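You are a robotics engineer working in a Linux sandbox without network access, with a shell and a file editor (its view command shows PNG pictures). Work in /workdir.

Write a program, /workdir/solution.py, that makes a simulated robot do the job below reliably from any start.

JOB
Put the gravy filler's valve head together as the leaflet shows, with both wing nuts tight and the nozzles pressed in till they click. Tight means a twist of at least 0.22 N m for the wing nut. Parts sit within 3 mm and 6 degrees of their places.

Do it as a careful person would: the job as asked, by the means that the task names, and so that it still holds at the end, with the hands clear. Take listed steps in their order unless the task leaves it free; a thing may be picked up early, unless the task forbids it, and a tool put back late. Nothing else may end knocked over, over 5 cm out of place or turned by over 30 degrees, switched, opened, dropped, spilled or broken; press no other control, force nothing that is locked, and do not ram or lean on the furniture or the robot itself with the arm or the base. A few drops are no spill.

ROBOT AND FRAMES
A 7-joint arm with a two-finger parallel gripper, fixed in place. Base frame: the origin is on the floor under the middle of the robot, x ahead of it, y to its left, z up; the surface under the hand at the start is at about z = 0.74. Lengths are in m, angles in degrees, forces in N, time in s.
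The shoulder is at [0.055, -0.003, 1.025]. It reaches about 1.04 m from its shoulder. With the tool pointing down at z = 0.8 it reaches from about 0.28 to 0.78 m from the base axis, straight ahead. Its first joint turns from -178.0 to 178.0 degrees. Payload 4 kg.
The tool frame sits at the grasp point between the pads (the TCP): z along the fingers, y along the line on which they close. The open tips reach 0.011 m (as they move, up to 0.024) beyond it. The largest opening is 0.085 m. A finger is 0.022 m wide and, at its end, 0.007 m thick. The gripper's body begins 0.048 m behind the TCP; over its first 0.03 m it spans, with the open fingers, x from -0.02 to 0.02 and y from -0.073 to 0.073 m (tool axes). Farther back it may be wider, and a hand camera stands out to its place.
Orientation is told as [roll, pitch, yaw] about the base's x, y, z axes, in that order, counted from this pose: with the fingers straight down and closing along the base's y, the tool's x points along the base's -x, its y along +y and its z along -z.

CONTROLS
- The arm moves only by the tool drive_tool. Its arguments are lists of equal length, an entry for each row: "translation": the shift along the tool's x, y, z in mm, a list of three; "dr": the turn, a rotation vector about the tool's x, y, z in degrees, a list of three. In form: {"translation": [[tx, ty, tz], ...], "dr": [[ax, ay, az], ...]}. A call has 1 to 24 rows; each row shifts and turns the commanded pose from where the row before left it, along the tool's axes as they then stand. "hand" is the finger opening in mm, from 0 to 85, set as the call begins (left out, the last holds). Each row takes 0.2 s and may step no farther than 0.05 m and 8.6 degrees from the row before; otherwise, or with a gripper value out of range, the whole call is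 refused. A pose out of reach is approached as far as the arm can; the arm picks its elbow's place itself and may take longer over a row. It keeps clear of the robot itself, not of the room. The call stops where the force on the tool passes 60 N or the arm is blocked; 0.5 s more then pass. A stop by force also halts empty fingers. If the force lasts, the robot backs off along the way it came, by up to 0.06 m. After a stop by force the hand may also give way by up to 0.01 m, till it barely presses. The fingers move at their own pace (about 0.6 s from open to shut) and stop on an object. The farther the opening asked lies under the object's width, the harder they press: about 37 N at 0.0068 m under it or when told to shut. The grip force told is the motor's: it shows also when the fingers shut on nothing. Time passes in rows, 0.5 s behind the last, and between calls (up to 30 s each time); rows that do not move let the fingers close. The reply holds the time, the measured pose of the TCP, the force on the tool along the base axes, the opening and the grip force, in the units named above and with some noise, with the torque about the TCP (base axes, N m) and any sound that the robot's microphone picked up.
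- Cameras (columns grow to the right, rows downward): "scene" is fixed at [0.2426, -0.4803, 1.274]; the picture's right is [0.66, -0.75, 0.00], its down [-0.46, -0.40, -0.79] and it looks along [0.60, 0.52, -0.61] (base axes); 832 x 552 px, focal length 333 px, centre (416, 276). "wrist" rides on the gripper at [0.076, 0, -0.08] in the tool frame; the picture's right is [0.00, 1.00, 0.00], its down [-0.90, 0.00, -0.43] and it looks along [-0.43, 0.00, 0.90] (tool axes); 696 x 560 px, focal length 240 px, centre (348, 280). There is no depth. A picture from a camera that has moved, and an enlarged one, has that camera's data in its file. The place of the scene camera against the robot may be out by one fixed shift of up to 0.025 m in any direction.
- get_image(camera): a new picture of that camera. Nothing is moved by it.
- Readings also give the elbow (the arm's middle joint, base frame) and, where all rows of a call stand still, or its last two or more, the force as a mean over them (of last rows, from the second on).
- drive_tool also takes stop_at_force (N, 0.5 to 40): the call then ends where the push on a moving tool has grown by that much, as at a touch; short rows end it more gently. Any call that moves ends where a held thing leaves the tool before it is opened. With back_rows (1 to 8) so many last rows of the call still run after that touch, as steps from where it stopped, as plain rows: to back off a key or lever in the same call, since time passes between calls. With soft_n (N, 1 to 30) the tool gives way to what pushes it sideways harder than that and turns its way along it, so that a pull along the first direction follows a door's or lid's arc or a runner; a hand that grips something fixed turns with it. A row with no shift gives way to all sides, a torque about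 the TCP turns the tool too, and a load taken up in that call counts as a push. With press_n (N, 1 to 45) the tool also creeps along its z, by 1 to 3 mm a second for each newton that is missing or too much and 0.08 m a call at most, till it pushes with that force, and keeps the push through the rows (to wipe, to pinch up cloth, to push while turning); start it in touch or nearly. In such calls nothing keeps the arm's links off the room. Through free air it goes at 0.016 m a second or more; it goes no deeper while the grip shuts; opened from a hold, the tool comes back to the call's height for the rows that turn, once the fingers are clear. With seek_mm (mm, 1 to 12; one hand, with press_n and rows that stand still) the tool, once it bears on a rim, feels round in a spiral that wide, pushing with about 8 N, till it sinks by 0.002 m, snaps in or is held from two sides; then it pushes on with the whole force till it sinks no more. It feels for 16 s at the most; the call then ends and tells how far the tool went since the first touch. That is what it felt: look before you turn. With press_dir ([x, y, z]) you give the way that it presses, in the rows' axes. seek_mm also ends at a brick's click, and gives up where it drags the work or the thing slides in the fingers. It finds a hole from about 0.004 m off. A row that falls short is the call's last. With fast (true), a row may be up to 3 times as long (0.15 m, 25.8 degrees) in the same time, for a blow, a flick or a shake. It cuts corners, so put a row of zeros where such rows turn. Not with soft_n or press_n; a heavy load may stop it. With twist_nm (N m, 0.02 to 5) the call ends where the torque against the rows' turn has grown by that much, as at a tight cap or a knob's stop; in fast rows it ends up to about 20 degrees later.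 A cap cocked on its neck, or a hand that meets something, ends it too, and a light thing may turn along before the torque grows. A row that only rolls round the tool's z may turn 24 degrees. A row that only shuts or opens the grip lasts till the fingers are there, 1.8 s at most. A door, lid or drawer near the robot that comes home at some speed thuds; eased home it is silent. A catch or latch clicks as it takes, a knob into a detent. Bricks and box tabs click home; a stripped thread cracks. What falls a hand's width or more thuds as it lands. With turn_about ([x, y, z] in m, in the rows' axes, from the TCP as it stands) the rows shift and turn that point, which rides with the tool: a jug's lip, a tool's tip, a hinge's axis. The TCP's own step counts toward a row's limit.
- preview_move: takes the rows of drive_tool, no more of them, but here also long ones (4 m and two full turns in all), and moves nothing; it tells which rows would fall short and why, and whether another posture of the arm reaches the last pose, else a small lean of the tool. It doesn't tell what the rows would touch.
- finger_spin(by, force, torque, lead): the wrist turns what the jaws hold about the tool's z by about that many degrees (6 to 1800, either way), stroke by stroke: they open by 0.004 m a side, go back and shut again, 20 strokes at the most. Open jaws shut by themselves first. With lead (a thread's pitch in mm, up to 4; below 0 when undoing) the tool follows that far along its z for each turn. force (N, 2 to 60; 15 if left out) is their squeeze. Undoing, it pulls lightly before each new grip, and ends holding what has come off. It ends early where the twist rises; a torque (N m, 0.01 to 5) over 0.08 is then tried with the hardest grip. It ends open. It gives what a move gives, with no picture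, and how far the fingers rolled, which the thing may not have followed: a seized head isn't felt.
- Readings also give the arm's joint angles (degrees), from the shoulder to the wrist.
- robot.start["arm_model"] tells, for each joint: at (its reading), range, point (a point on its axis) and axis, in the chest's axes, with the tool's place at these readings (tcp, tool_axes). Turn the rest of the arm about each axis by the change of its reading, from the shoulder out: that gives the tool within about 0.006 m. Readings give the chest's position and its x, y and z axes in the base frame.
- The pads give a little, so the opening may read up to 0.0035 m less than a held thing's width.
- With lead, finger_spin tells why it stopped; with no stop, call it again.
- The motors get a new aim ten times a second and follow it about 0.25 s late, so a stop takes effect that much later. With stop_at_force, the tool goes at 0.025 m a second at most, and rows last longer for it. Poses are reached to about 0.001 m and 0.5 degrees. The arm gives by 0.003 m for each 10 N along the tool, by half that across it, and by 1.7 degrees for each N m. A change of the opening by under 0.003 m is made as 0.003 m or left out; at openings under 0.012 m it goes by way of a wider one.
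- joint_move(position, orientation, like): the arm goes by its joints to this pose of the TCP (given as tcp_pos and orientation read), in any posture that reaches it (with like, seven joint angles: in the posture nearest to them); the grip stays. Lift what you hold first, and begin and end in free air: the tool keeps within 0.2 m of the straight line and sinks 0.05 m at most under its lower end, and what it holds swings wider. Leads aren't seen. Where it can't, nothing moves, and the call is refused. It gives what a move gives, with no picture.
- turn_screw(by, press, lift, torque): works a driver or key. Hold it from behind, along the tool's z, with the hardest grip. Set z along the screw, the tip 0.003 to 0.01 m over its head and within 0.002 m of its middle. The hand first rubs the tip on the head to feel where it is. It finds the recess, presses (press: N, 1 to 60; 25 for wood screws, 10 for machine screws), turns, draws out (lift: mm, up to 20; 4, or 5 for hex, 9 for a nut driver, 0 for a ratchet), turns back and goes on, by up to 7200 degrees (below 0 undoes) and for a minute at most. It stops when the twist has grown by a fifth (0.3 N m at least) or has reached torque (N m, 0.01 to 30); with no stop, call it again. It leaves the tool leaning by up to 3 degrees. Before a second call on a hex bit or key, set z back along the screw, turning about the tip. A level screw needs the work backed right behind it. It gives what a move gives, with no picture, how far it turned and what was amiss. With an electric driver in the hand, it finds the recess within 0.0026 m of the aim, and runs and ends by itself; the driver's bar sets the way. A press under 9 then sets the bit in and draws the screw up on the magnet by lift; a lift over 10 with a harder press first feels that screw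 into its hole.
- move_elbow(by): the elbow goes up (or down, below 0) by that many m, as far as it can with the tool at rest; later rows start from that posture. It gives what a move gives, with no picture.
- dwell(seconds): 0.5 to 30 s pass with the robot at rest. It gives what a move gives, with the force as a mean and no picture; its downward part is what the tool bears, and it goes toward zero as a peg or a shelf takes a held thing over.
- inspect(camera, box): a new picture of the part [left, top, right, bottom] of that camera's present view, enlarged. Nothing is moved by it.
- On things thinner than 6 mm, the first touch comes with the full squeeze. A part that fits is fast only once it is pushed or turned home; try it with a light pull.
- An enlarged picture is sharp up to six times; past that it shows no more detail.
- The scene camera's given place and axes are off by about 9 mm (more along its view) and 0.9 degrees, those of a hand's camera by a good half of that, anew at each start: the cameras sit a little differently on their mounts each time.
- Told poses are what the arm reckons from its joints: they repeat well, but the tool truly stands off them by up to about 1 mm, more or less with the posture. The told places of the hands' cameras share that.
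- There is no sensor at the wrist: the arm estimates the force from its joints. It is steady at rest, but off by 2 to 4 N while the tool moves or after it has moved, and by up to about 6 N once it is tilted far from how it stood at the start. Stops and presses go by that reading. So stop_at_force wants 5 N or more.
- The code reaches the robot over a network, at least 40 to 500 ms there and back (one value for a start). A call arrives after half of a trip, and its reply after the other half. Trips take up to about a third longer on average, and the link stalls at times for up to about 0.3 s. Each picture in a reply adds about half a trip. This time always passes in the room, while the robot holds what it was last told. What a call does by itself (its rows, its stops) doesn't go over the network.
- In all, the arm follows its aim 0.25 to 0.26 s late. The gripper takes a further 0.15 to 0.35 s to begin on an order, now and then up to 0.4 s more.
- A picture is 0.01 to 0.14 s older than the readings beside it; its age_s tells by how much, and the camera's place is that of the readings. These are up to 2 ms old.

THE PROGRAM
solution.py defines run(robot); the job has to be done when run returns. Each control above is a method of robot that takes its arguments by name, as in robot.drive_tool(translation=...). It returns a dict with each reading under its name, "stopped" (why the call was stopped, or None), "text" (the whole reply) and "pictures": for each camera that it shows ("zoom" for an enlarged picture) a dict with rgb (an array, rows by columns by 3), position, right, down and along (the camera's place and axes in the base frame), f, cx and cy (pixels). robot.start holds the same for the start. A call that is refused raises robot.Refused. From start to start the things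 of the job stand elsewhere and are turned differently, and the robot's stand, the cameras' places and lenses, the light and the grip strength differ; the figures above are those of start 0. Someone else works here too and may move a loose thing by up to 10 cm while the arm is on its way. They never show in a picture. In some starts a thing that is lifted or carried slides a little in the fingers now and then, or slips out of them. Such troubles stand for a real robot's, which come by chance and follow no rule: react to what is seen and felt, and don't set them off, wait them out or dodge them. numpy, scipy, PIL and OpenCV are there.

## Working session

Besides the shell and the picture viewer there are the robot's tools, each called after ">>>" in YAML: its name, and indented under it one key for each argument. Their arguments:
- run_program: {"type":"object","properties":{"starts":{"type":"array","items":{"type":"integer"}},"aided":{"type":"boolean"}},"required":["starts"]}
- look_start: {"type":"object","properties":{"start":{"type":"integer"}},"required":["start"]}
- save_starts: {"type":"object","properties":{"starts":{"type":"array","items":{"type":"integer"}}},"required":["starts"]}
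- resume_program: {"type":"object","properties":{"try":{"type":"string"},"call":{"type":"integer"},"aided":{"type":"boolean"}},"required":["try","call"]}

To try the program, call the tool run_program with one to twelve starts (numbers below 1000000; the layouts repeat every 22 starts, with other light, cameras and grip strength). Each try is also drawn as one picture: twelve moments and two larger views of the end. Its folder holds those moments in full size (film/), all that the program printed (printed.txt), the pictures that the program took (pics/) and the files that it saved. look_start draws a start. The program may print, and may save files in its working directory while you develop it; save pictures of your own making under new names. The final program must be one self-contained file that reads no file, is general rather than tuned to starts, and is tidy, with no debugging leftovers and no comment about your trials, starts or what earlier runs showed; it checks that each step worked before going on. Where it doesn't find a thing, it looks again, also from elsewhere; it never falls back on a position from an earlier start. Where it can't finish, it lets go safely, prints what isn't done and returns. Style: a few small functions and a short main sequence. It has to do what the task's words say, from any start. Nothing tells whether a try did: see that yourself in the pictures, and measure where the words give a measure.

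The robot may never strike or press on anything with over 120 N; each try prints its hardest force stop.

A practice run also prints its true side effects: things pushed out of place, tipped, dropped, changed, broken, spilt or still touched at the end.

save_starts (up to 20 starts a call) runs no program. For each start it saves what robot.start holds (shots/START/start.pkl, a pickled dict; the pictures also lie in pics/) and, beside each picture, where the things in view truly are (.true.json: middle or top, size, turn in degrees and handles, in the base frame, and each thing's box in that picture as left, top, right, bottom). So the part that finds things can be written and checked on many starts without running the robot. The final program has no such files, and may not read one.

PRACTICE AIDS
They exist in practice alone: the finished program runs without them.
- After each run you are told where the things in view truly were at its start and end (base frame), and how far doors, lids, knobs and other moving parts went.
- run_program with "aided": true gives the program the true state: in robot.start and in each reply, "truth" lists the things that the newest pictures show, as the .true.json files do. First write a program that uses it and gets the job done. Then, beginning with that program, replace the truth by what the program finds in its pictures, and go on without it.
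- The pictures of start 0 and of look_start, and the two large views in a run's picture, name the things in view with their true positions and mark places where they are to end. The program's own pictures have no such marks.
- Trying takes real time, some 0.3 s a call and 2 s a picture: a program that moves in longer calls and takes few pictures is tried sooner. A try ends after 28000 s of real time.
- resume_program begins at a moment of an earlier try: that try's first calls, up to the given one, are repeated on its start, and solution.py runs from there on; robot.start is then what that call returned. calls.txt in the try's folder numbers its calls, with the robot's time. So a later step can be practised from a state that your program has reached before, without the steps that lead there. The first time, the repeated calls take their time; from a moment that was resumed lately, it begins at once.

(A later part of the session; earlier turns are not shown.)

View /workdir/pics/m1.png

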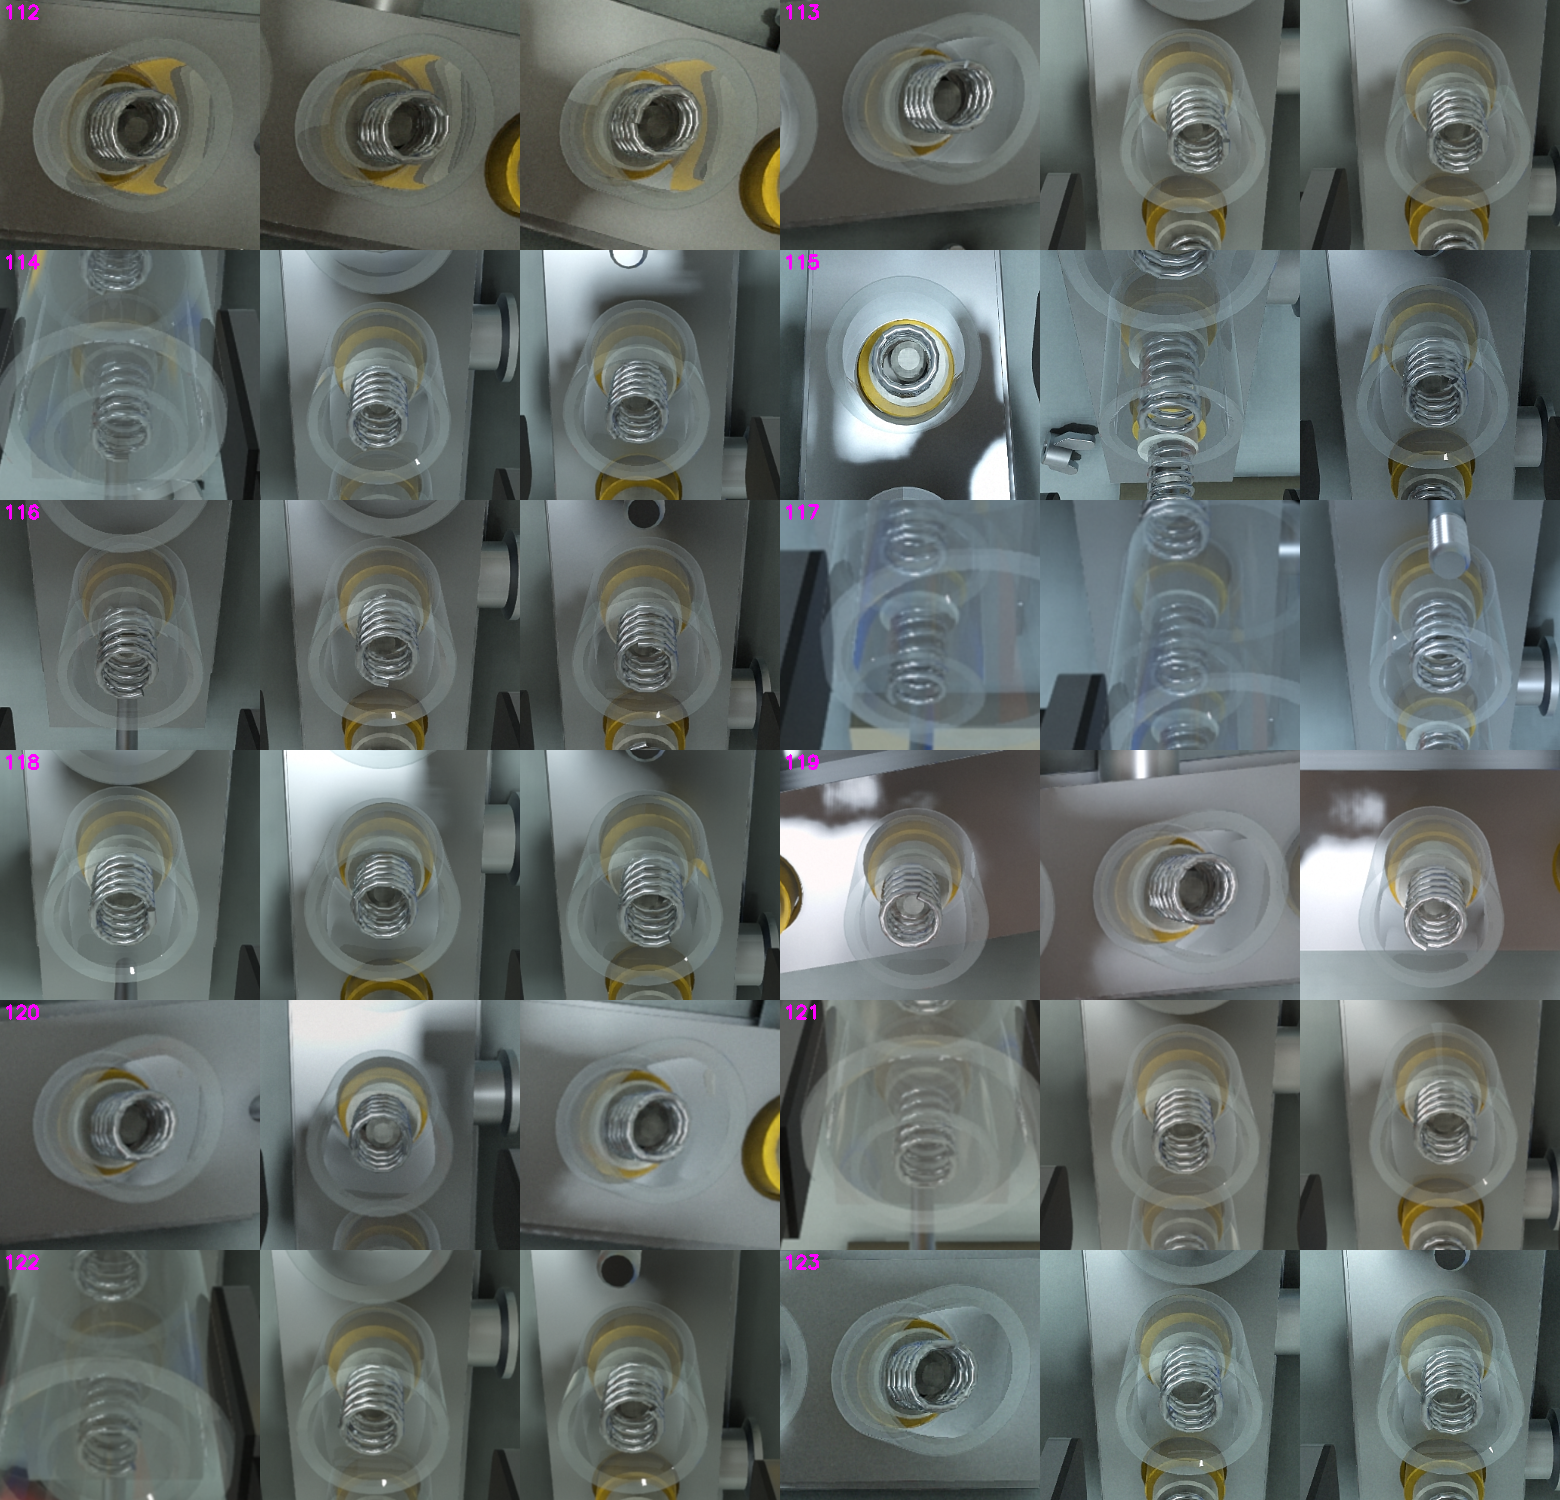

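View /workdir/runs/035_start115/film.png

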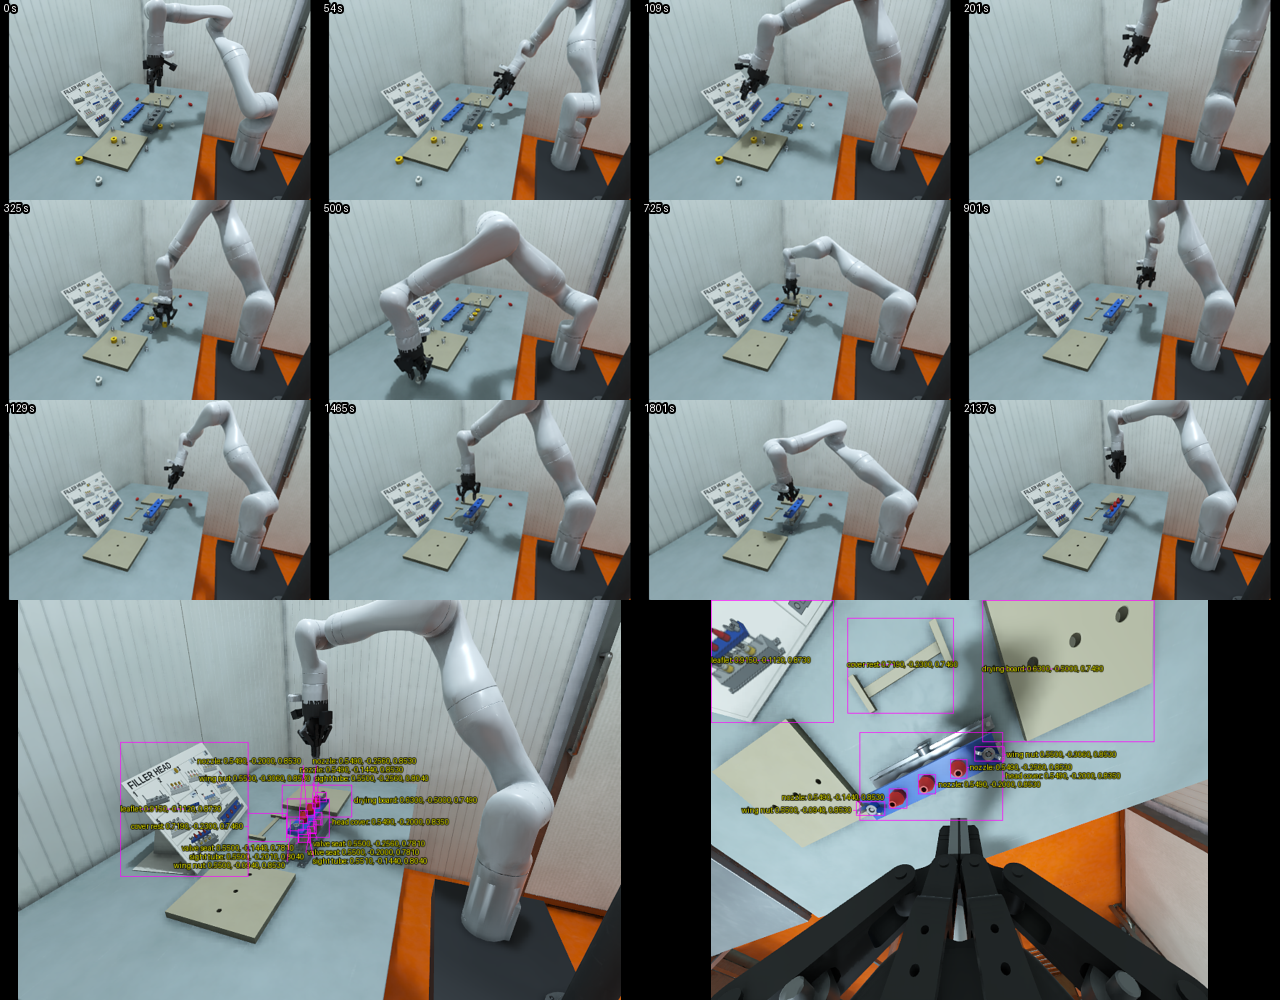

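>>> run_program:
  starts: [124,125,126,127,128,129,130,131,132,133]
  aided: false

```text
start 124: the program ran to its end; ended at 2258 s after 1143 calls; force stops 0; side effects: none; picture: runs/036_start124/film.png
truly, at the start (base frame, m): valve seat middle [0.567, 0.497, 0.751], turned -174.0 degrees; valve seat middle [0.481, 0.371, 0.755], turned -89.0 degrees; valve seat middle [0.588, 0.267, 0.769], turned 1.0 degrees; poppet middle [0.482, 0.246, 0.759], turned 70.0 degrees; poppet middle [0.752, 0.189, 0.759], turned -19.0 degrees; poppet middle [0.77, 0.35, 0.759], turned -155.0 degrees; spring middle [0.601, 0.205, 0.749], turned 132.0 degrees; spring middle [0.456, 0.342, 0.753], turned -111.0 degrees; spring middle [0.491, 0.052, 0.753], turned 67.0 degrees; sight tube middle [0.686, 0.168, 0.76], turned -179.0 degrees; sight tube middle [0.643, -0.42, 0.76], turned -178.0 degrees; sight tube middle [0.475, -0.252, 0.765], turned -53.0 degrees; head cover middle [0.625, 0.034, 0.753], turned 91.0 degrees; wing nut middle [0.557, -0.393, 0.749], turned 126.0 degrees; wing nut middle [0.38, -0.301, 0.749], turned 114.0 degrees; nozzle middle [0.405, -0.365, 0.752], turned -93.0 degrees
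truly, at the end (base frame, m): valve seat middle [0.55, 0.106, 0.781], turned 6.0 degrees; valve seat middle [0.55, -0.006, 0.781], turned -171.0 degrees; valve seat middle [0.55, 0.05, 0.781], turned 123.0 degrees; poppet middle [0.551, 0.049, 0.797], turned 101.0 degrees; spring middle [0.551, 0.05, 0.815], turned -161.0 degrees; sight tube middle [0.55, 0.107, 0.804], turned -34.0 degrees; sight tube middle [0.549, -0.005, 0.804], turned 57.0 degrees; sight tube middle [0.55, 0.05, 0.804], turned 172.0 degrees; head cover middle [0.55, 0.05, 0.835], turned -90.0 degrees; wing nut middle [0.55, 0.156, 0.853], turned 62.0 degrees; wing nut middle [0.55, -0.056, 0.853], turned -138.0 degrees; nozzle middle [0.55, -0.007, 0.853], turned -76.0 degrees; nozzle middle [0.55, 0.106, 0.853], turned -77.0 degrees; nozzle middle [0.55, 0.05, 0.853], turned -1.0 degrees; cover rest middle [0.698, 0.029, 0.746], turned -68.0 degrees; drying board middle [0.63, -0.25, 0.749], turned -90.0 degrees
Mishap at 1147 s: stopped in row 3: the held thing left the tool.
The wing nuts took twists of 1.24 and 0.70 N m.
Clicks heard from the nozzles: 3.
The valve head is together: the wing nuts are tight and the nozzles are home.

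start 125: the program ran to its end; ended at 1986 s after 1022 calls; force stops 0; side effects: none; picture: runs/036_start125/film.png
truly, at the start (base frame, m): valve seat middle [0.461, 0.32, 0.751], turned 136.0 degrees; valve seat middle [0.791, 0.308, 0.751], turned 9.0 degrees; valve seat middle [0.565, 0.221, 0.769], turned -159.0 degrees; poppet middle [0.612, 0.05, 0.759], turned 16.0 degrees; poppet middle [0.433, 0.094, 0.759], turned 40.0 degrees; poppet middle [0.648, 0.435, 0.759], turned -47.0 degrees; spring middle [0.753, 0.047, 0.753], turned 176.0 degrees; spring middle [0.716, 0.218, 0.771], turned 35.0 degrees; spring middle [0.484, 0.23, 0.753], turned -47.0 degrees; sight tube middle [0.548, -0.227, 0.76], turned -50.0 degrees; sight tube middle [0.69, -0.423, 0.783], turned -77.0 degrees; sight tube middle [0.731, -0.519, 0.765], turned -173.0 degrees; head cover middle [0.689, -0.007, 0.758], turned -87.0 degrees; wing nut middle [0.497, -0.346, 0.749], turned 145.0 degrees; wing nut middle [0.722, -0.35, 0.767], turned -105.0 degrees; nozzle middle [0.428, 0.029, 0.752], turned -132.0 degrees
truly, at the end (base frame, m): valve seat middle [0.55, 0.006, 0.781], turned -102.0 degrees; valve seat middle [0.55, -0.051, 0.781], turned 75.0 degrees; valve seat middle [0.55, -0.106, 0.781], turned -70.0 degrees; poppet middle [0.551, -0.051, 0.797], turned 152.0 degrees; poppet middle [0.551, 0.006, 0.797], turned 161.0 degrees; poppet middle [0.551, -0.106, 0.797], turned 14.0 degrees; spring middle [0.551, -0.106, 0.815], turned -4.0 degrees; sight tube middle [0.551, 0.006, 0.804], turned -163.0 degrees; sight tube middle [0.551, -0.051, 0.804], turned 88.0 degrees; sight tube middle [0.55, -0.106, 0.804], turned -37.0 degrees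; head cover middle [0.55, -0.051, 0.835], turned -90.0 degrees; wing nut middle [0.55, 0.056, 0.853], turned -146.0 degrees; wing nut middle [0.55, -0.156, 0.853], turned -150.0 degrees; nozzle middle [0.55, 0.005, 0.853], turned -89.0 degrees; nozzle middle [0.55, -0.107, 0.853], turned 91.0 degrees; nozzle middle [0.55, -0.051, 0.853], turned -91.0 degrees
Mishap at 697 s: the sight tube didn't get into its place.
Mishap at 1200 s: stopped in row 8: the held thing left the tool.
The wing nuts took twists of 1.05 and 1.25 N m.
Clicks heard from the nozzles: 3.
The valve head is together: the wing nuts are tight and the nozzles are home.

start 126: the program ran to its end; ended at 1846 s after 1011 calls; force stops 0; side effects: none; picture: runs/036_start126/film.png
truly, at the start (base frame, m): valve seat middle [0.64, 0.309, 0.769], turned -2.0 degrees; valve seat middle [0.463, 0.072, 0.751], turned 70.0 degrees; valve seat middle [0.729, 0.29, 0.769], turned 161.0 degrees; poppet middle [0.423, 0.258, 0.759], turned -171.0 degrees; poppet middle [0.489, 0.183, 0.759], turned -39.0 degrees; poppet middle [0.425, 0.339, 0.759], turned 33.0 degrees; spring middle [0.777, 0.175, 0.753], turned 55.0 degrees; spring middle [0.631, 0.073, 0.753], turned 92.0 degrees; spring middle [0.651, 0.356, 0.753], turned -23.0 degrees; sight tube middle [0.506, -0.31, 0.765], turned -158.0 degrees; sight tube middle [0.721, -0.32, 0.783], turned 89.0 degrees; sight tube middle [0.462, -0.229, 0.765], turned 132.0 degrees; head cover middle [0.716, -0.085, 0.758], turned -71.0 degrees; wing nut middle [0.585, -0.274, 0.749], turned -175.0 degrees; wing nut middle [0.589, -0.397, 0.767], turned -77.0 degrees; nozzle middle [0.655, -0.249, 0.752], turned 165.0 degrees
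truly, at the end (base frame, m): valve seat middle [0.55, -0.101, 0.781], turned -166.0 degrees; valve seat middle [0.55, -0.156, 0.781], turned -110.0 degrees; valve seat middle [0.55, -0.045, 0.781], turned -78.0 degrees; poppet middle [0.551, -0.156, 0.797], turned 99.0 degrees; poppet middle [0.551, -0.044, 0.797], turned 67.0 degrees; poppet middle [0.551, -0.101, 0.797], turned 170.0 degrees; sight tube middle [0.55, -0.156, 0.804], turned -15.0 degrees; sight tube middle [0.551, -0.101, 0.804], turned 149.0 degrees; sight tube middle [0.551, -0.045, 0.804], turned -33.0 degrees; head cover middle [0.55, -0.101, 0.835], turned -90.0 degrees; wing nut middle [0.55, -0.206, 0.853], turned 77.0 degrees; wing nut middle [0.55, 0.006, 0.853], turned 43.0 degrees; nozzle middle [0.55, -0.045, 0.853], turned -79.0 degrees; nozzle middle [0.55, -0.101, 0.853], turned -78.0 degrees; nozzle middle [0.55, -0.157, 0.853], turned 90.0 degrees; cover rest middle [0.716, -0.085, 0.746], turned -71.0 degrees
The wing nuts took twists of 1.60 and 0.82 N m.
Clicks heard from the nozzles: 3.
The valve head is together: the wing nuts are tight and the nozzles are home.

start 127: the program ran to its end; ended at 2404 s after 1115 calls; force stops 0; side effects: none; picture: runs/036_start127/film.png
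truly, at the start (base frame, m): valve seat middle [0.476, 0.42, 0.755], turned -90.0 degrees; valve seat middle [0.455, 0.469, 0.751], turned 176.0 degrees; valve seat middle [0.795, 0.493, 0.751], turned 17.0 degrees; poppet middle [0.751, 0.128, 0.759], turned 145.0 degrees; poppet middle [0.547, 0.235, 0.752], turned 91.0 degrees; poppet middle [0.706, 0.572, 0.759], turned 76.0 degrees; spring middle [0.669, 0.495, 0.771], turned -177.0 degrees; spring middle [0.517, 0.293, 0.753], turned 78.0 degrees; spring middle [0.607, 0.259, 0.753], turned 89.0 degrees; sight tube middle [0.735, -0.048, 0.765], turned 1.0 degrees; sight tube middle [0.641, -0.257, 0.783], turned -101.0 degrees; sight tube middle [0.616, -0.339, 0.765], turned 8.0 degrees; head cover middle [0.667, 0.076, 0.758], turned -87.0 degrees; wing nut middle [0.589, -0.162, 0.767], turned -88.0 degrees; wing nut middle [0.497, -0.217, 0.749], turned -99.0 degrees; nozzle middle [0.52, -0.322, 0.752], turned -133.0 degrees
truly, at the end (base frame, m): valve seat middle [0.55, 0.044, 0.781], turned -152.0 degrees; valve seat middle [0.55, 0.1, 0.781], turned -81.0 degrees; valve seat middle [0.55, 0.156, 0.781], turned 78.0 degrees; poppet middle [0.551, 0.044, 0.797], turned -123.0 degrees; poppet middle [0.55, 0.156, 0.797], turned 106.0 degrees; sight tube middle [0.549, 0.101, 0.804], turned 166.0 degrees; sight tube middle [0.55, 0.156, 0.804], turned 34.0 degrees; sight tube middle [0.551, 0.045, 0.804], turned -151.0 degrees; head cover middle [0.551, 0.1, 0.835], turned 90.0 degrees; wing nut middle [0.55, -0.006, 0.853], turned 99.0 degrees; wing nut middle [0.55, 0.206, 0.853], turned 146.0 degrees; nozzle middle [0.551, 0.1, 0.853], turned -124.0 degrees; nozzle middle [0.551, 0.156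, 0.853], turned -79.0 degrees; nozzle middle [0.55, 0.044, 0.853], turned -89.0 degrees; cover rest middle [0.667, 0.076, 0.746], turned -87.0 degrees; drying board middle [0.634, -0.196, 0.749], turned -91.0 degrees
Mishap at 1110 s: stopped in row 6: the held thing left the tool.
The wing nuts took twists of 1.29 and 1.00 N m.
Clicks heard from the nozzles: 3.
The valve head is together: the wing nuts are tight and the nozzles are home.

start 128: the program ran to its end; ended at 2083 s after 1002 calls; force stops 0; side effects: none; picture: runs/036_start128/film.png
truly, at the start (base frame, m): valve seat middle [0.526, 0.367, 0.751], turned 122.0 degrees; valve seat middle [0.755, 0.009, 0.751], turned -2.0 degrees; valve seat middle [0.487, 0.096, 0.751], turned 9.0 degrees; poppet middle [0.8, 0.229, 0.759], turned -151.0 degrees; poppet middle [0.731, 0.059, 0.759], turned 92.0 degrees; poppet middle [0.643, 0.349, 0.759], turned -4.0 degrees; spring middle [0.667, 0.281, 0.771], turned 147.0 degrees; spring middle [0.638, 0.074, 0.753], turned -153.0 degrees; spring middle [0.774, 0.296, 0.753], turned -169.0 degrees; sight tube middle [0.567, -0.508, 0.783], turned -174.0 degrees; sight tube middle [0.479, -0.406, 0.76], turned -96.0 degrees; sight tube middle [0.615, -0.194, 0.76], turned 23.0 degrees; head cover middle [0.675, -0.1, 0.758], turned -90.0 degrees; wing nut middle [0.461, -0.489, 0.749], turned 124.0 degrees; wing nut middle [0.572, -0.334, 0.767], turned -16.0 degrees; nozzle middle [0.458, -0.048, 0.752], turned 140.0 degrees
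truly, at the end (base frame, m): poppet middle [0.551, -0.157, 0.797], turned 116.0 degrees; spring middle [0.55, -0.158, 0.815], turned 26.0 degrees; sight tube middle [0.551, -0.045, 0.804], turned 21.0 degrees; head cover middle [0.55, -0.101, 0.835], turned -90.0 degrees; wing nut middle [0.55, 0.006, 0.853], turned -57.0 degrees; wing nut middle [0.55, -0.206, 0.853], turned -108.0 degrees; nozzle middle [0.55, -0.101, 0.853], turned -119.0 degrees; nozzle middle [0.55, -0.045, 0.853], turned -33.0 degrees; nozzle middle [0.55, -0.157, 0.853], turned 71.0 degrees; cover rest middle [0.675, -0.1, 0.746], turned -90.0 degrees; drying board middle [0.632, -0.418, 0.749], turned -96.0 degrees; leaflet middle [0.91, -0.068, 0.873], turned -82.0 degrees
The wing nuts took twists of 1.09 and 0.84 N m.
Clicks heard from the nozzles: 3.
The valve head is together: the wing nuts are tight and the nozzles are home.

start 129: the program ran to its end; ended at 1806 s after 982 calls; force stops 0; side effects: none; picture: runs/036_start129/film.png
truly, at the start (base frame, m): valve seat middle [0.789, 0.375, 0.755], turned 84.0 degrees; valve seat middle [0.624, 0.367, 0.769], turned -121.0 degrees; valve seat middle [0.711, 0.333, 0.769], turned 161.0 degrees; poppet middle [0.564, 0.585, 0.759], turned 160.0 degrees; poppet middle [0.416, 0.507, 0.759], turned 103.0 degrees; poppet middle [0.455, 0.138, 0.759], turned -158.0 degrees; spring middle [0.609, 0.419, 0.771], turned -24.0 degrees; spring middle [0.487, 0.179, 0.749], turned -93.0 degrees; spring middle [0.756, 0.125, 0.753], turned 48.0 degrees; sight tube middle [0.458, 0.086, 0.76], turned 82.0 degrees; sight tube middle [0.675, -0.109, 0.783], turned -2.0 degrees; sight tube middle [0.671, -0.348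, 0.765], turned 163.0 degrees; head cover middle [0.688, 0.078, 0.758], turned -93.0 degrees; wing nut middle [0.559, -0.19, 0.767], turned 43.0 degrees; wing nut middle [0.525, -0.319, 0.753], turned -155.0 degrees; nozzle middle [0.605, 0.016, 0.752], turned -169.0 degrees
truly, at the end (base frame, m): valve seat middle [0.55, 0.155, 0.781], turned 96.0 degrees; valve seat middle [0.55, 0.044, 0.781], turned 83.0 degrees; valve seat middle [0.55, 0.1, 0.781], turned -75.0 degrees; sight tube middle [0.55, 0.043, 0.804], turned -120.0 degrees; sight tube middle [0.551, 0.155, 0.804], turned 133.0 degrees; sight tube middle [0.551, 0.1, 0.804], turned -16.0 degrees; head cover middle [0.55, 0.1, 0.835], turned -90.0 degrees; wing nut middle [0.55, 0.206, 0.853], turned -116.0 degrees; wing nut middle [0.55, -0.006, 0.853], turned 98.0 degrees; nozzle middle [0.55, 0.1, 0.853], turned -33.0 degrees; nozzle middle [0.55, 0.044, 0.853], turned 90.0 degrees; nozzle middle [0.55, 0.156, 0.853], turned 58.0 degrees; cover rest middle [0.687, 0.078, 0.746], turned -93.0 degrees; drying board middle [0.63, -0.2, 0.749], turned -90.0 degrees; leaflet middle [0.913, 0.015, 0.873], turned -88.0 degrees
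The wing nuts took twists of 1.42 and 0.76 N m.
Clicks heard from the nozzles: 3.
The valve head is together: the wing nuts are tight and the nozzles are home.

start 130: the program ran to its end; ended at 2195 s after 1025 calls; force stops 0; side effects: none; picture: runs/036_start130/film.png
truly, at the start (base frame, m): valve seat middle [0.489, 0.077, 0.751], turned -2.0 degrees; valve seat middle [0.514, 0.154, 0.753], turned 103.0 degrees; valve seat middle [0.607, 0.373, 0.769], turned -78.0 degrees; poppet middle [0.451, 0.251, 0.759], turned -151.0 degrees; poppet middle [0.435, 0.337, 0.759], turned -161.0 degrees; poppet middle [0.795, 0.337, 0.759], turned 178.0 degrees; spring middle [0.73, 0.191, 0.771], turned -59.0 degrees; spring middle [0.747, 0.083, 0.753], turned -87.0 degrees; spring middle [0.627, 0.452, 0.753], turned 168.0 degrees; sight tube middle [0.789, -0.344, 0.765], turned -92.0 degrees; sight tube middle [0.458, -0.322, 0.76], turned 84.0 degrees; sight tube middle [0.46, -0.105, 0.765], turned 107.0 degrees; head cover middle [0.675, 0.0, 0.758], turned -90.0 degrees; wing nut middle [0.612, -0.134, 0.749], turned -52.0 degrees; wing nut middle [0.66, -0.14, 0.749], turned -17.0 degrees; nozzle middle [0.402, -0.083, 0.752], turned -145.0 degrees
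truly, at the end (base frame, m): spring middle [0.551, -0.056, 0.815], turned 33.0 degrees; sight tube middle [0.551, -0.057, 0.804], turned -103.0 degrees; head cover middle [0.55, 0.0, 0.835], turned -90.0 degrees; wing nut middle [0.55, 0.106, 0.853], turned -122.0 degrees; wing nut middle [0.55, -0.106, 0.853], turned -126.0 degrees; nozzle middle [0.55, 0.056, 0.853], turned 91.0 degrees; nozzle middle [0.551, 0.0, 0.853], turned -124.0 degrees; nozzle middle [0.55, -0.056, 0.853], turned -109.0 degrees; cover rest middle [0.675, 0.0, 0.746], turned -90.0 degrees; drying board middle [0.63, -0.3, 0.749], turned -90.0 degrees; leaflet middle [0.887, 0.005, 0.873], turned -91.0 degrees
The wing nuts took twists of 1.39 and 0.85 N m.
Clicks heard from the nozzles: 3.
The valve head is together: the wing nuts are tight and the nozzles are home.

start 131: the program ran to its end; ended at 2194 s after 1202 calls; force stops 0; side effects: none; picture: runs/036_start131/film.png
truly, at the start (base frame, m): valve seat middle [0.776, 0.352, 0.751], turned 161.0 degrees; valve seat middle [0.528, 0.205, 0.757], turned 177.0 degrees; valve seat middle [0.473, 0.319, 0.751], turned 118.0 degrees; poppet middle [0.484, 0.523, 0.759], turned -50.0 degrees; poppet middle [0.757, 0.082, 0.759], turned -173.0 degrees; poppet middle [0.477, 0.214, 0.759], turned 130.0 degrees; spring middle [0.796, 0.414, 0.753], turned 23.0 degrees; spring middle [0.671, 0.44, 0.771], turned 102.0 degrees; spring middle [0.487, 0.386, 0.753], turned 42.0 degrees; sight tube middle [0.548, -0.255, 0.783], turned 88.0 degrees; sight tube middle [0.474, -0.274, 0.765], turned -83.0 degrees; sight tube middle [0.551, -0.395, 0.765], turned -116.0 degrees; head cover middle [0.67, 0.068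, 0.758], turned -99.0 degrees; wing nut middle [0.656, -0.385, 0.749], turned -122.0 degrees; wing nut middle [0.483, -0.098, 0.752], turned 85.0 degrees; nozzle middle [0.836, -0.263, 0.752], turned 73.0 degrees
truly, at the end (base frame, m): valve seat middle [0.55, -0.006, 0.781], turned 79.0 degrees; valve seat middle [0.55, 0.05, 0.781], turned -62.0 degrees; sight tube middle [0.548, 0.049, 0.804], turned -17.0 degrees; sight tube middle [0.55, 0.105, 0.804], turned 81.0 degrees; sight tube middle [0.551, -0.006, 0.804], turned 79.0 degrees; head cover middle [0.55, 0.049, 0.835], turned 90.0 degrees; wing nut middle [0.55, -0.056, 0.853], turned -75.0 degrees; wing nut middle [0.55, 0.156, 0.853], turned -54.0 degrees; nozzle middle [0.551, 0.105, 0.853], turned 169.0 degrees; nozzle middle [0.55, 0.049, 0.853], turned -12.0 degrees; nozzle middle [0.55, -0.007, 0.853], turned -121.0 degrees; cover rest middle [0.67, 0.068, 0.746], turned -99.0 degrees; drying board middle [0.63, -0.25, 0.749], turned -90.0 degrees; leaflet middle [0.905, 0.009, 0.873], turned -88.0 degrees
Mishap at 325 s: stopped in row 10: the held thing left the tool.
Mishap at 920 s: stopped in row 7: the held thing left the tool.
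Mishap at 1062 s: stopped in row 9: the held thing left the tool.
The wing nuts took twists of 1.35 and 1.02 N m.
Mishap at 1785 s: stopped in row 20: the held thing left the tool.
Mishap at 1785 s: the nozzle didn't get into its place.
Mishap at 2079 s: the nozzle didn't get into its place.
Clicks heard from the nozzles: 3.
The valve head is together: the wing nuts are tight and the nozzles are home.

start 132: the program ran to its end; ended at 2163 s after 1066 calls; force stops 0; side effects: none; picture: runs/036_start132/film.png
truly, at the start (base frame, m): valve seat middle [0.616, 0.265, 0.769], turned 89.0 degrees; valve seat middle [0.486, 0.42, 0.751], turned -177.0 degrees; valve seat middle [0.744, 0.173, 0.758], turned 67.0 degrees; poppet middle [0.743, 0.444, 0.759], turned -62.0 degrees; poppet middle [0.461, 0.184, 0.759], turned -74.0 degrees; poppet middle [0.441, 0.084, 0.759], turned -107.0 degrees; spring middle [0.771, 0.318, 0.753], turned 102.0 degrees; spring middle [0.491, 0.286, 0.753], turned -49.0 degrees; spring middle [0.761, 0.029, 0.753], turned 95.0 degrees; sight tube middle [0.466, -0.302, 0.783], turned 147.0 degrees; sight tube middle [0.54, -0.429, 0.765], turned 62.0 degrees; sight tube middle [0.595, -0.335, 0.783], turned -101.0 degrees; head cover middle [0.701, 0.012, 0.758], turned 89.0 degrees; wing nut middle [0.765, -0.294, 0.749], turned 98.0 degrees; wing nut middle [0.618, -0.175, 0.752], turned -5.0 degrees; nozzle middle [0.676, -0.175, 0.752], turned 84.0 degrees
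truly, at the end (base frame, m): poppet middle [0.55, -0.057, 0.797], turned -3.0 degrees; spring middle [0.55, -0.057, 0.815], turned -141.0 degrees; sight tube middle [0.55, 0.055, 0.804], turned -49.0 degrees; sight tube middle [0.551, -0.056, 0.804], turned -104.0 degrees; sight tube middle [0.551, -0.001, 0.804], turned 109.0 degrees; head cover middle [0.55, 0.0, 0.835], turned 90.0 degrees; wing nut middle [0.55, -0.106, 0.853], turned 100.0 degrees; wing nut middle [0.55, 0.106, 0.853], turned -82.0 degrees; nozzle middle [0.55, 0.0, 0.853], turned -79.0 degrees; nozzle middle [0.549, 0.056, 0.853], turned -81.0 degrees; nozzle middle [0.55, -0.056, 0.853], turned -103.0 degrees; cover rest middle [0.675, 0.0, 0.746], turned -90.0 degrees; drying board middle [0.563, -0.298, 0.749], turned -91.0 degrees; leaflet middle [0.918, 0.032, 0.873], turned -91.0 degrees
Mishap at 812 s: stopped in row 16: the held thing left the tool.
Mishap at 812 s: the sight tube didn't get into its place.
The wing nuts took twists of 2.09 and 1.31 N m.
Clicks heard from the nozzles: 3.
The valve head is together: the wing nuts are tight and the nozzles are home.

start 133: the program ran to its end; ended at 1834 s after 980 calls; force stops 0; side effects: none; picture: runs/036_start133/film.png
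truly, at the start (base frame, m): valve seat middle [0.77, 0.398, 0.751], turned 96.0 degrees; valve seat middle [0.528, 0.274, 0.751], turned -129.0 degrees; valve seat middle [0.473, 0.135, 0.751], turned -153.0 degrees; poppet middle [0.404, 0.572, 0.759], turned -166.0 degrees; poppet middle [0.418, 0.18, 0.759], turned -41.0 degrees; poppet middle [0.741, 0.239, 0.759], turned -16.0 degrees; spring middle [0.661, 0.536, 0.753], turned -17.0 degrees; spring middle [0.65, 0.303, 0.771], turned 32.0 degrees; spring middle [0.548, 0.357, 0.771], turned 162.0 degrees; sight tube middle [0.634, -0.05, 0.76], turned -117.0 degrees; sight tube middle [0.661, -0.157, 0.783], turned -116.0 degrees; sight tube middle [0.62, -0.228, 0.783], turned 98.0 degrees; head cover middle [0.7, 0.085, 0.758], turned 82.0 degrees; wing nut middle [0.463, -0.17, 0.749], turned 25.0 degrees; wing nut middle [0.557, -0.337, 0.767], turned -9.0 degrees; nozzle middle [0.354, -0.23, 0.752], turned -35.0 degrees
truly, at the end (base frame, m): valve seat middle [0.55, 0.156, 0.781], turned 171.0 degrees; valve seat middle [0.55, 0.1, 0.781], turned -129.0 degrees; valve seat middle [0.55, 0.044, 0.781], turned 41.0 degrees; sight tube middle [0.55, 0.043, 0.805], turned 128.0 degrees; sight tube middle [0.551, 0.1, 0.804], turned 49.0 degrees; sight tube middle [0.55, 0.156, 0.804], turned -112.0 degrees; head cover middle [0.55, 0.101, 0.835], turned 90.0 degrees; wing nut middle [0.55, 0.206, 0.853], turned 90.0 degrees; wing nut middle [0.55, -0.006, 0.853], turned -16.0 degrees; nozzle middle [0.55, 0.157, 0.853], turned -89.0 degrees; nozzle middle [0.55, 0.101, 0.853], turned 7.0 degrees; nozzle middle [0.55, 0.045, 0.853], turned -104.0 degrees; cover rest middle [0.675, 0.1, 0.746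], turned -90.0 degrees; drying board middle [0.643, -0.219, 0.749], turned -86.0 degrees; leaflet middle [0.884, 0.143, 0.873], turned -93.0 degrees
The wing nuts took twists of 1.20 and 0.66 N m.
Clicks heard from the nozzles: 3.
The valve head is together: the wing nuts are tight and the nozzles are home.
```

```bash
cd /workdir && python3 dev/audit.py runs/036_start* && cmp solution.py dev/final_035.py && echo same; for d in runs/035_start* runs/036_start*; do echo "$d left=$(grep -c 'left the tool' $d/printed.txt) misfit=$(grep -c "didn't get" $d/printed.txt) $(grep twists $d/printed.txt)"; done; grep -h "Mishap" runs/035_start*/printed.txt runs/036_start*/printed.txt | wc -l; ls runs/036_start131; head -5 runs/036_start131/calls.txt
```

```text
same
runs/035_start112 left=0 misfit=0 The wing nuts took twists of 1.44 and 0.66 N m.
runs/035_start113 left=0 misfit=0 The wing nuts took twists of 1.38 and 0.89 N m.
runs/035_start114 left=0 misfit=0 The wing nuts took twists of 1.50 and 0.95 N m.
runs/035_start115 left=3 misfit=2 The wing nuts took twists of 1.32 and 0.60 N m.
runs/035_start116 left=0 misfit=0 The wing nuts took twists of 1.35 and 0.98 N m.
runs/035_start117 left=1 misfit=0 The wing nuts took twists of 1.57 and 1.12 N m.
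runs/035_start118 left=0 misfit=0 The wing nuts took twists of 1.26 and 0.85 N m.
runs/035_start119 left=1 misfit=0 The wing nuts took twists of 0.84 and 0.76 N m.
runs/035_start120 left=0 misfit=0 The wing nuts took twists of 1.28 and 0.66 N m.
runs/035_start121 left=2 misfit=1 The wing nuts took twists of 1.08 and 0.86 N m.
runs/035_start122 left=0 misfit=0 The wing nuts took twists of 1.14 and 0.81 N m.
runs/035_start123 left=0 misfit=0 The wing nuts took twists of 0.92 and 1.03 N m.
runs/036_start124 left=1 misfit=0 The wing nuts took twists of 1.24 and 0.70 N m.
runs/036_start125 left=1 misfit=1 The wing nuts took twists of 1.05 and 1.25 N m.
runs/036_start126 left=0 misfit=0 The wing nuts took twists of 1.60 and 0.82 N m.
runs/036_start127 left=1 misfit=0 The wing nuts took twists of 1.29 and 1.00 N m.
runs/036_start128 left=0 misfit=0 The wing nuts took twists of 1.09 and 0.84 N m.
runs/036_start129 left=0 misfit=0 The wing nuts took twists of 1.42 and 0.76 N m.
runs/036_start130 left=0 misfit=0 The wing nuts took twists of 1.39 and 0.85 N m.
runs/036_start131 left=4 misfit=2 The wing nuts took twists of 1.35 and 1.02 N m.
runs/036_start132 left=1 misfit=1 The wing nuts took twists of 2.09 and 1.31 N m.
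runs/036_start133 left=0 misfit=0 The wing nuts took twists of 1.20 and 0.66 N m.
22
calls.txt
film
film.png
pics
printed.txt
solution.py
1 8.0 s joint_move
2 8.9 s drive_tool
3 10.3 s dwell
4 10.3 s inspect
5 15.0 s drive_tool
```

View /workdir/runs/036_start131/film.png

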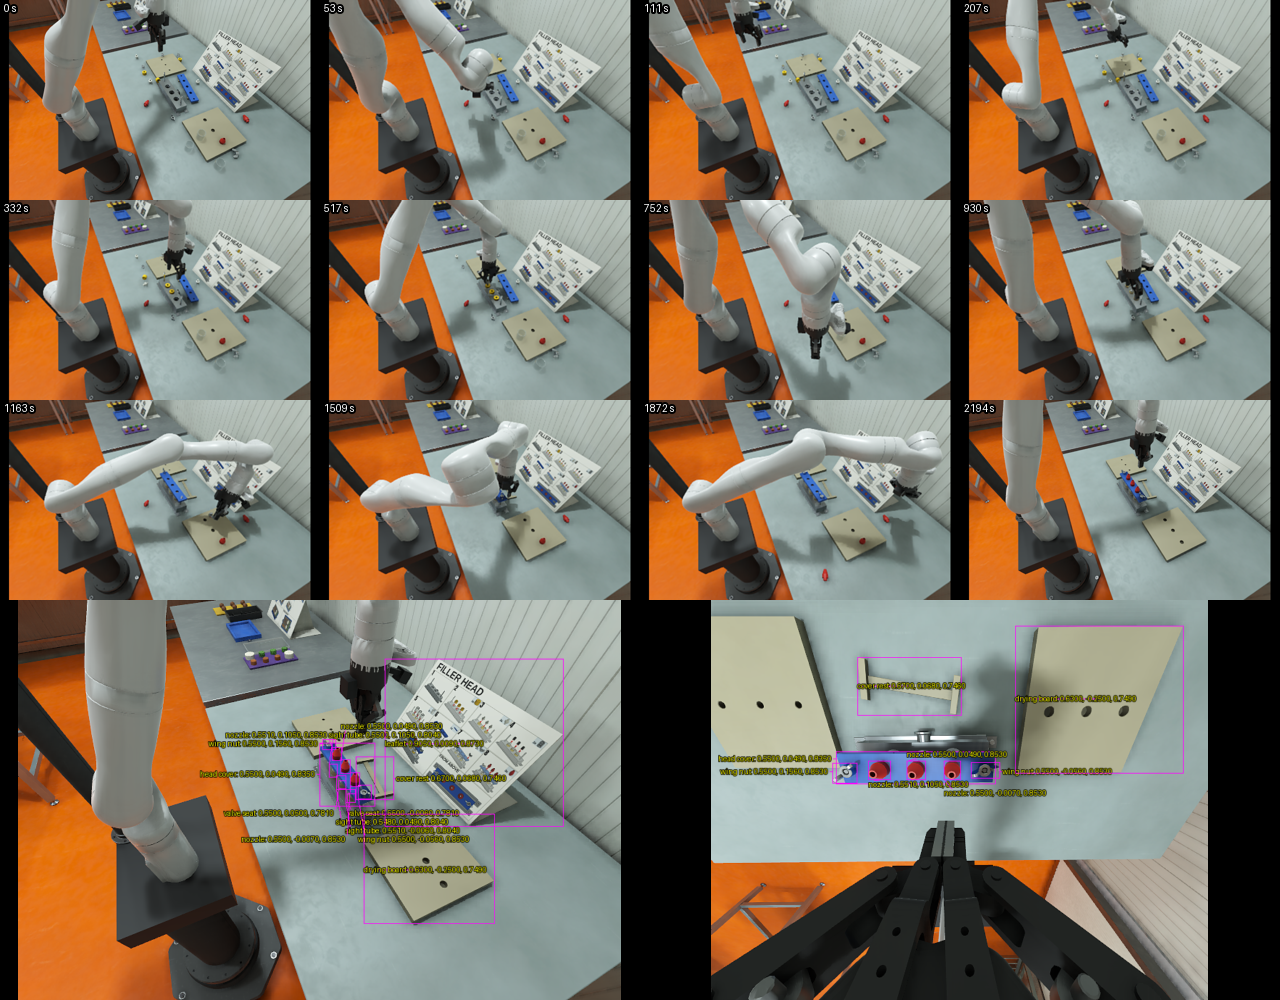

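View /workdir/pics/m1.png

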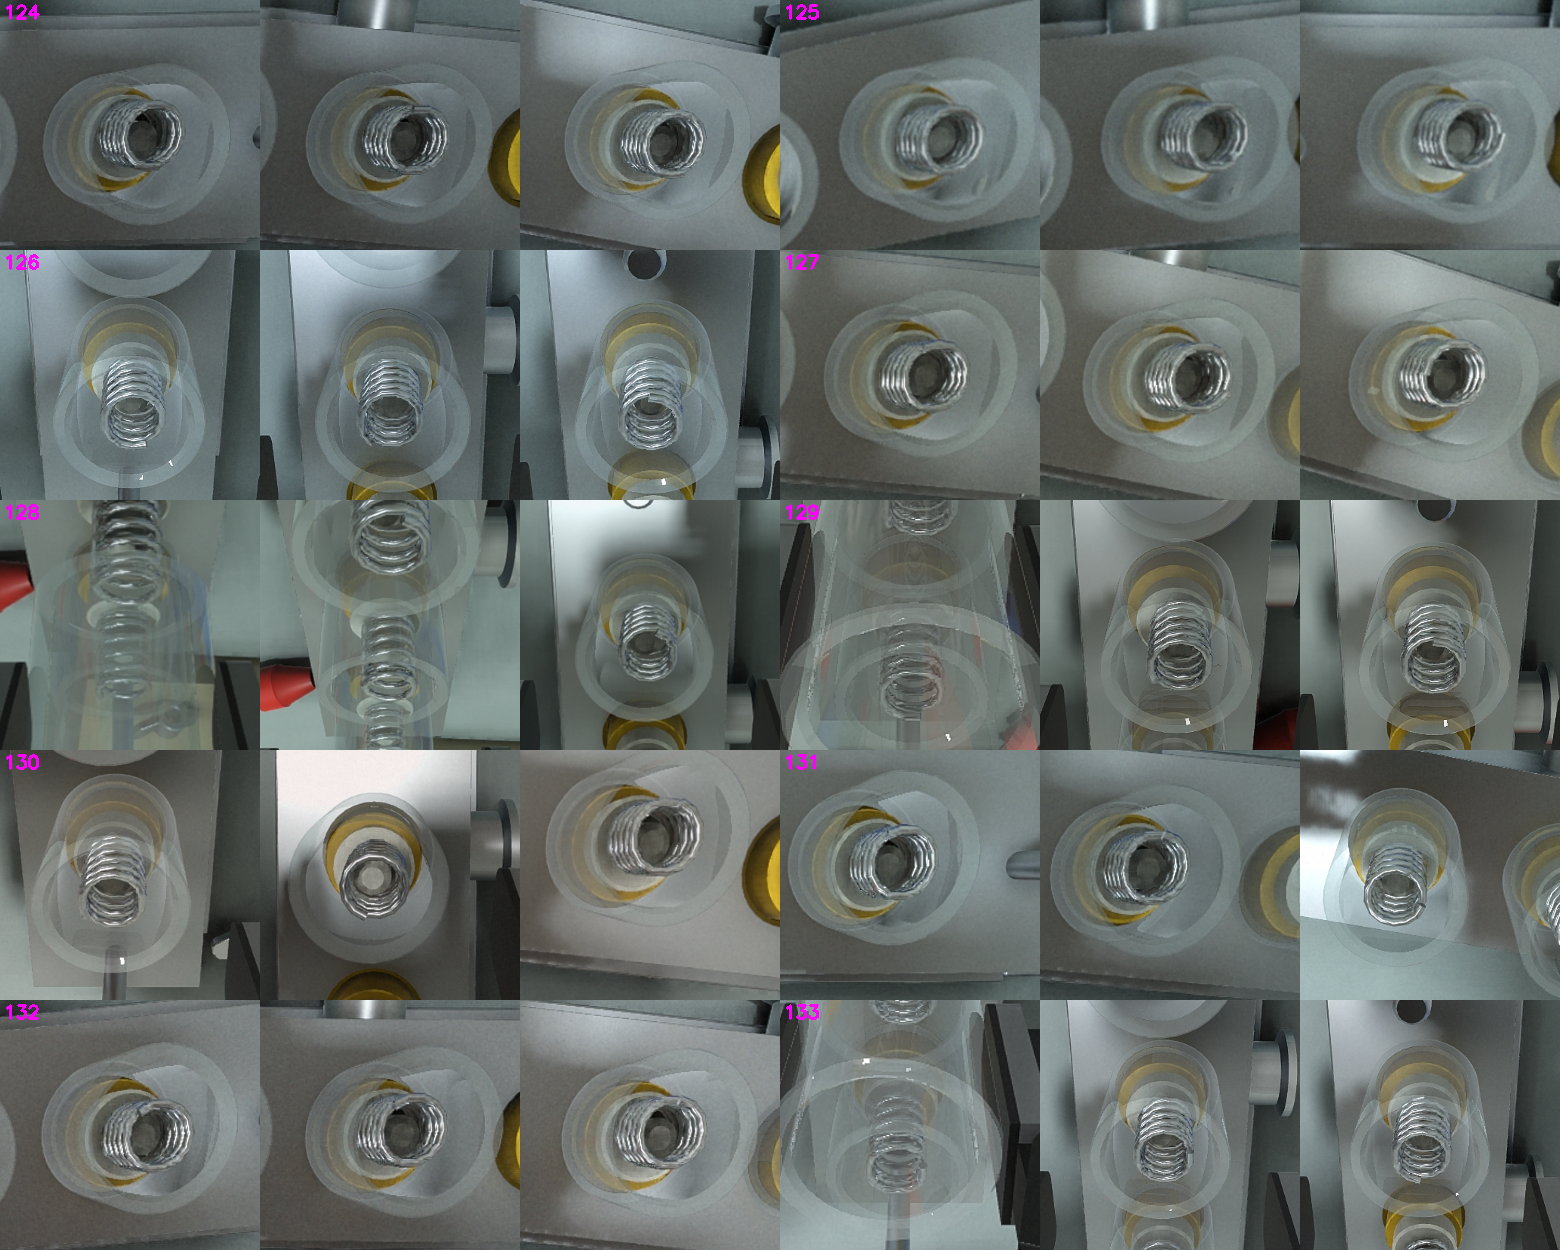

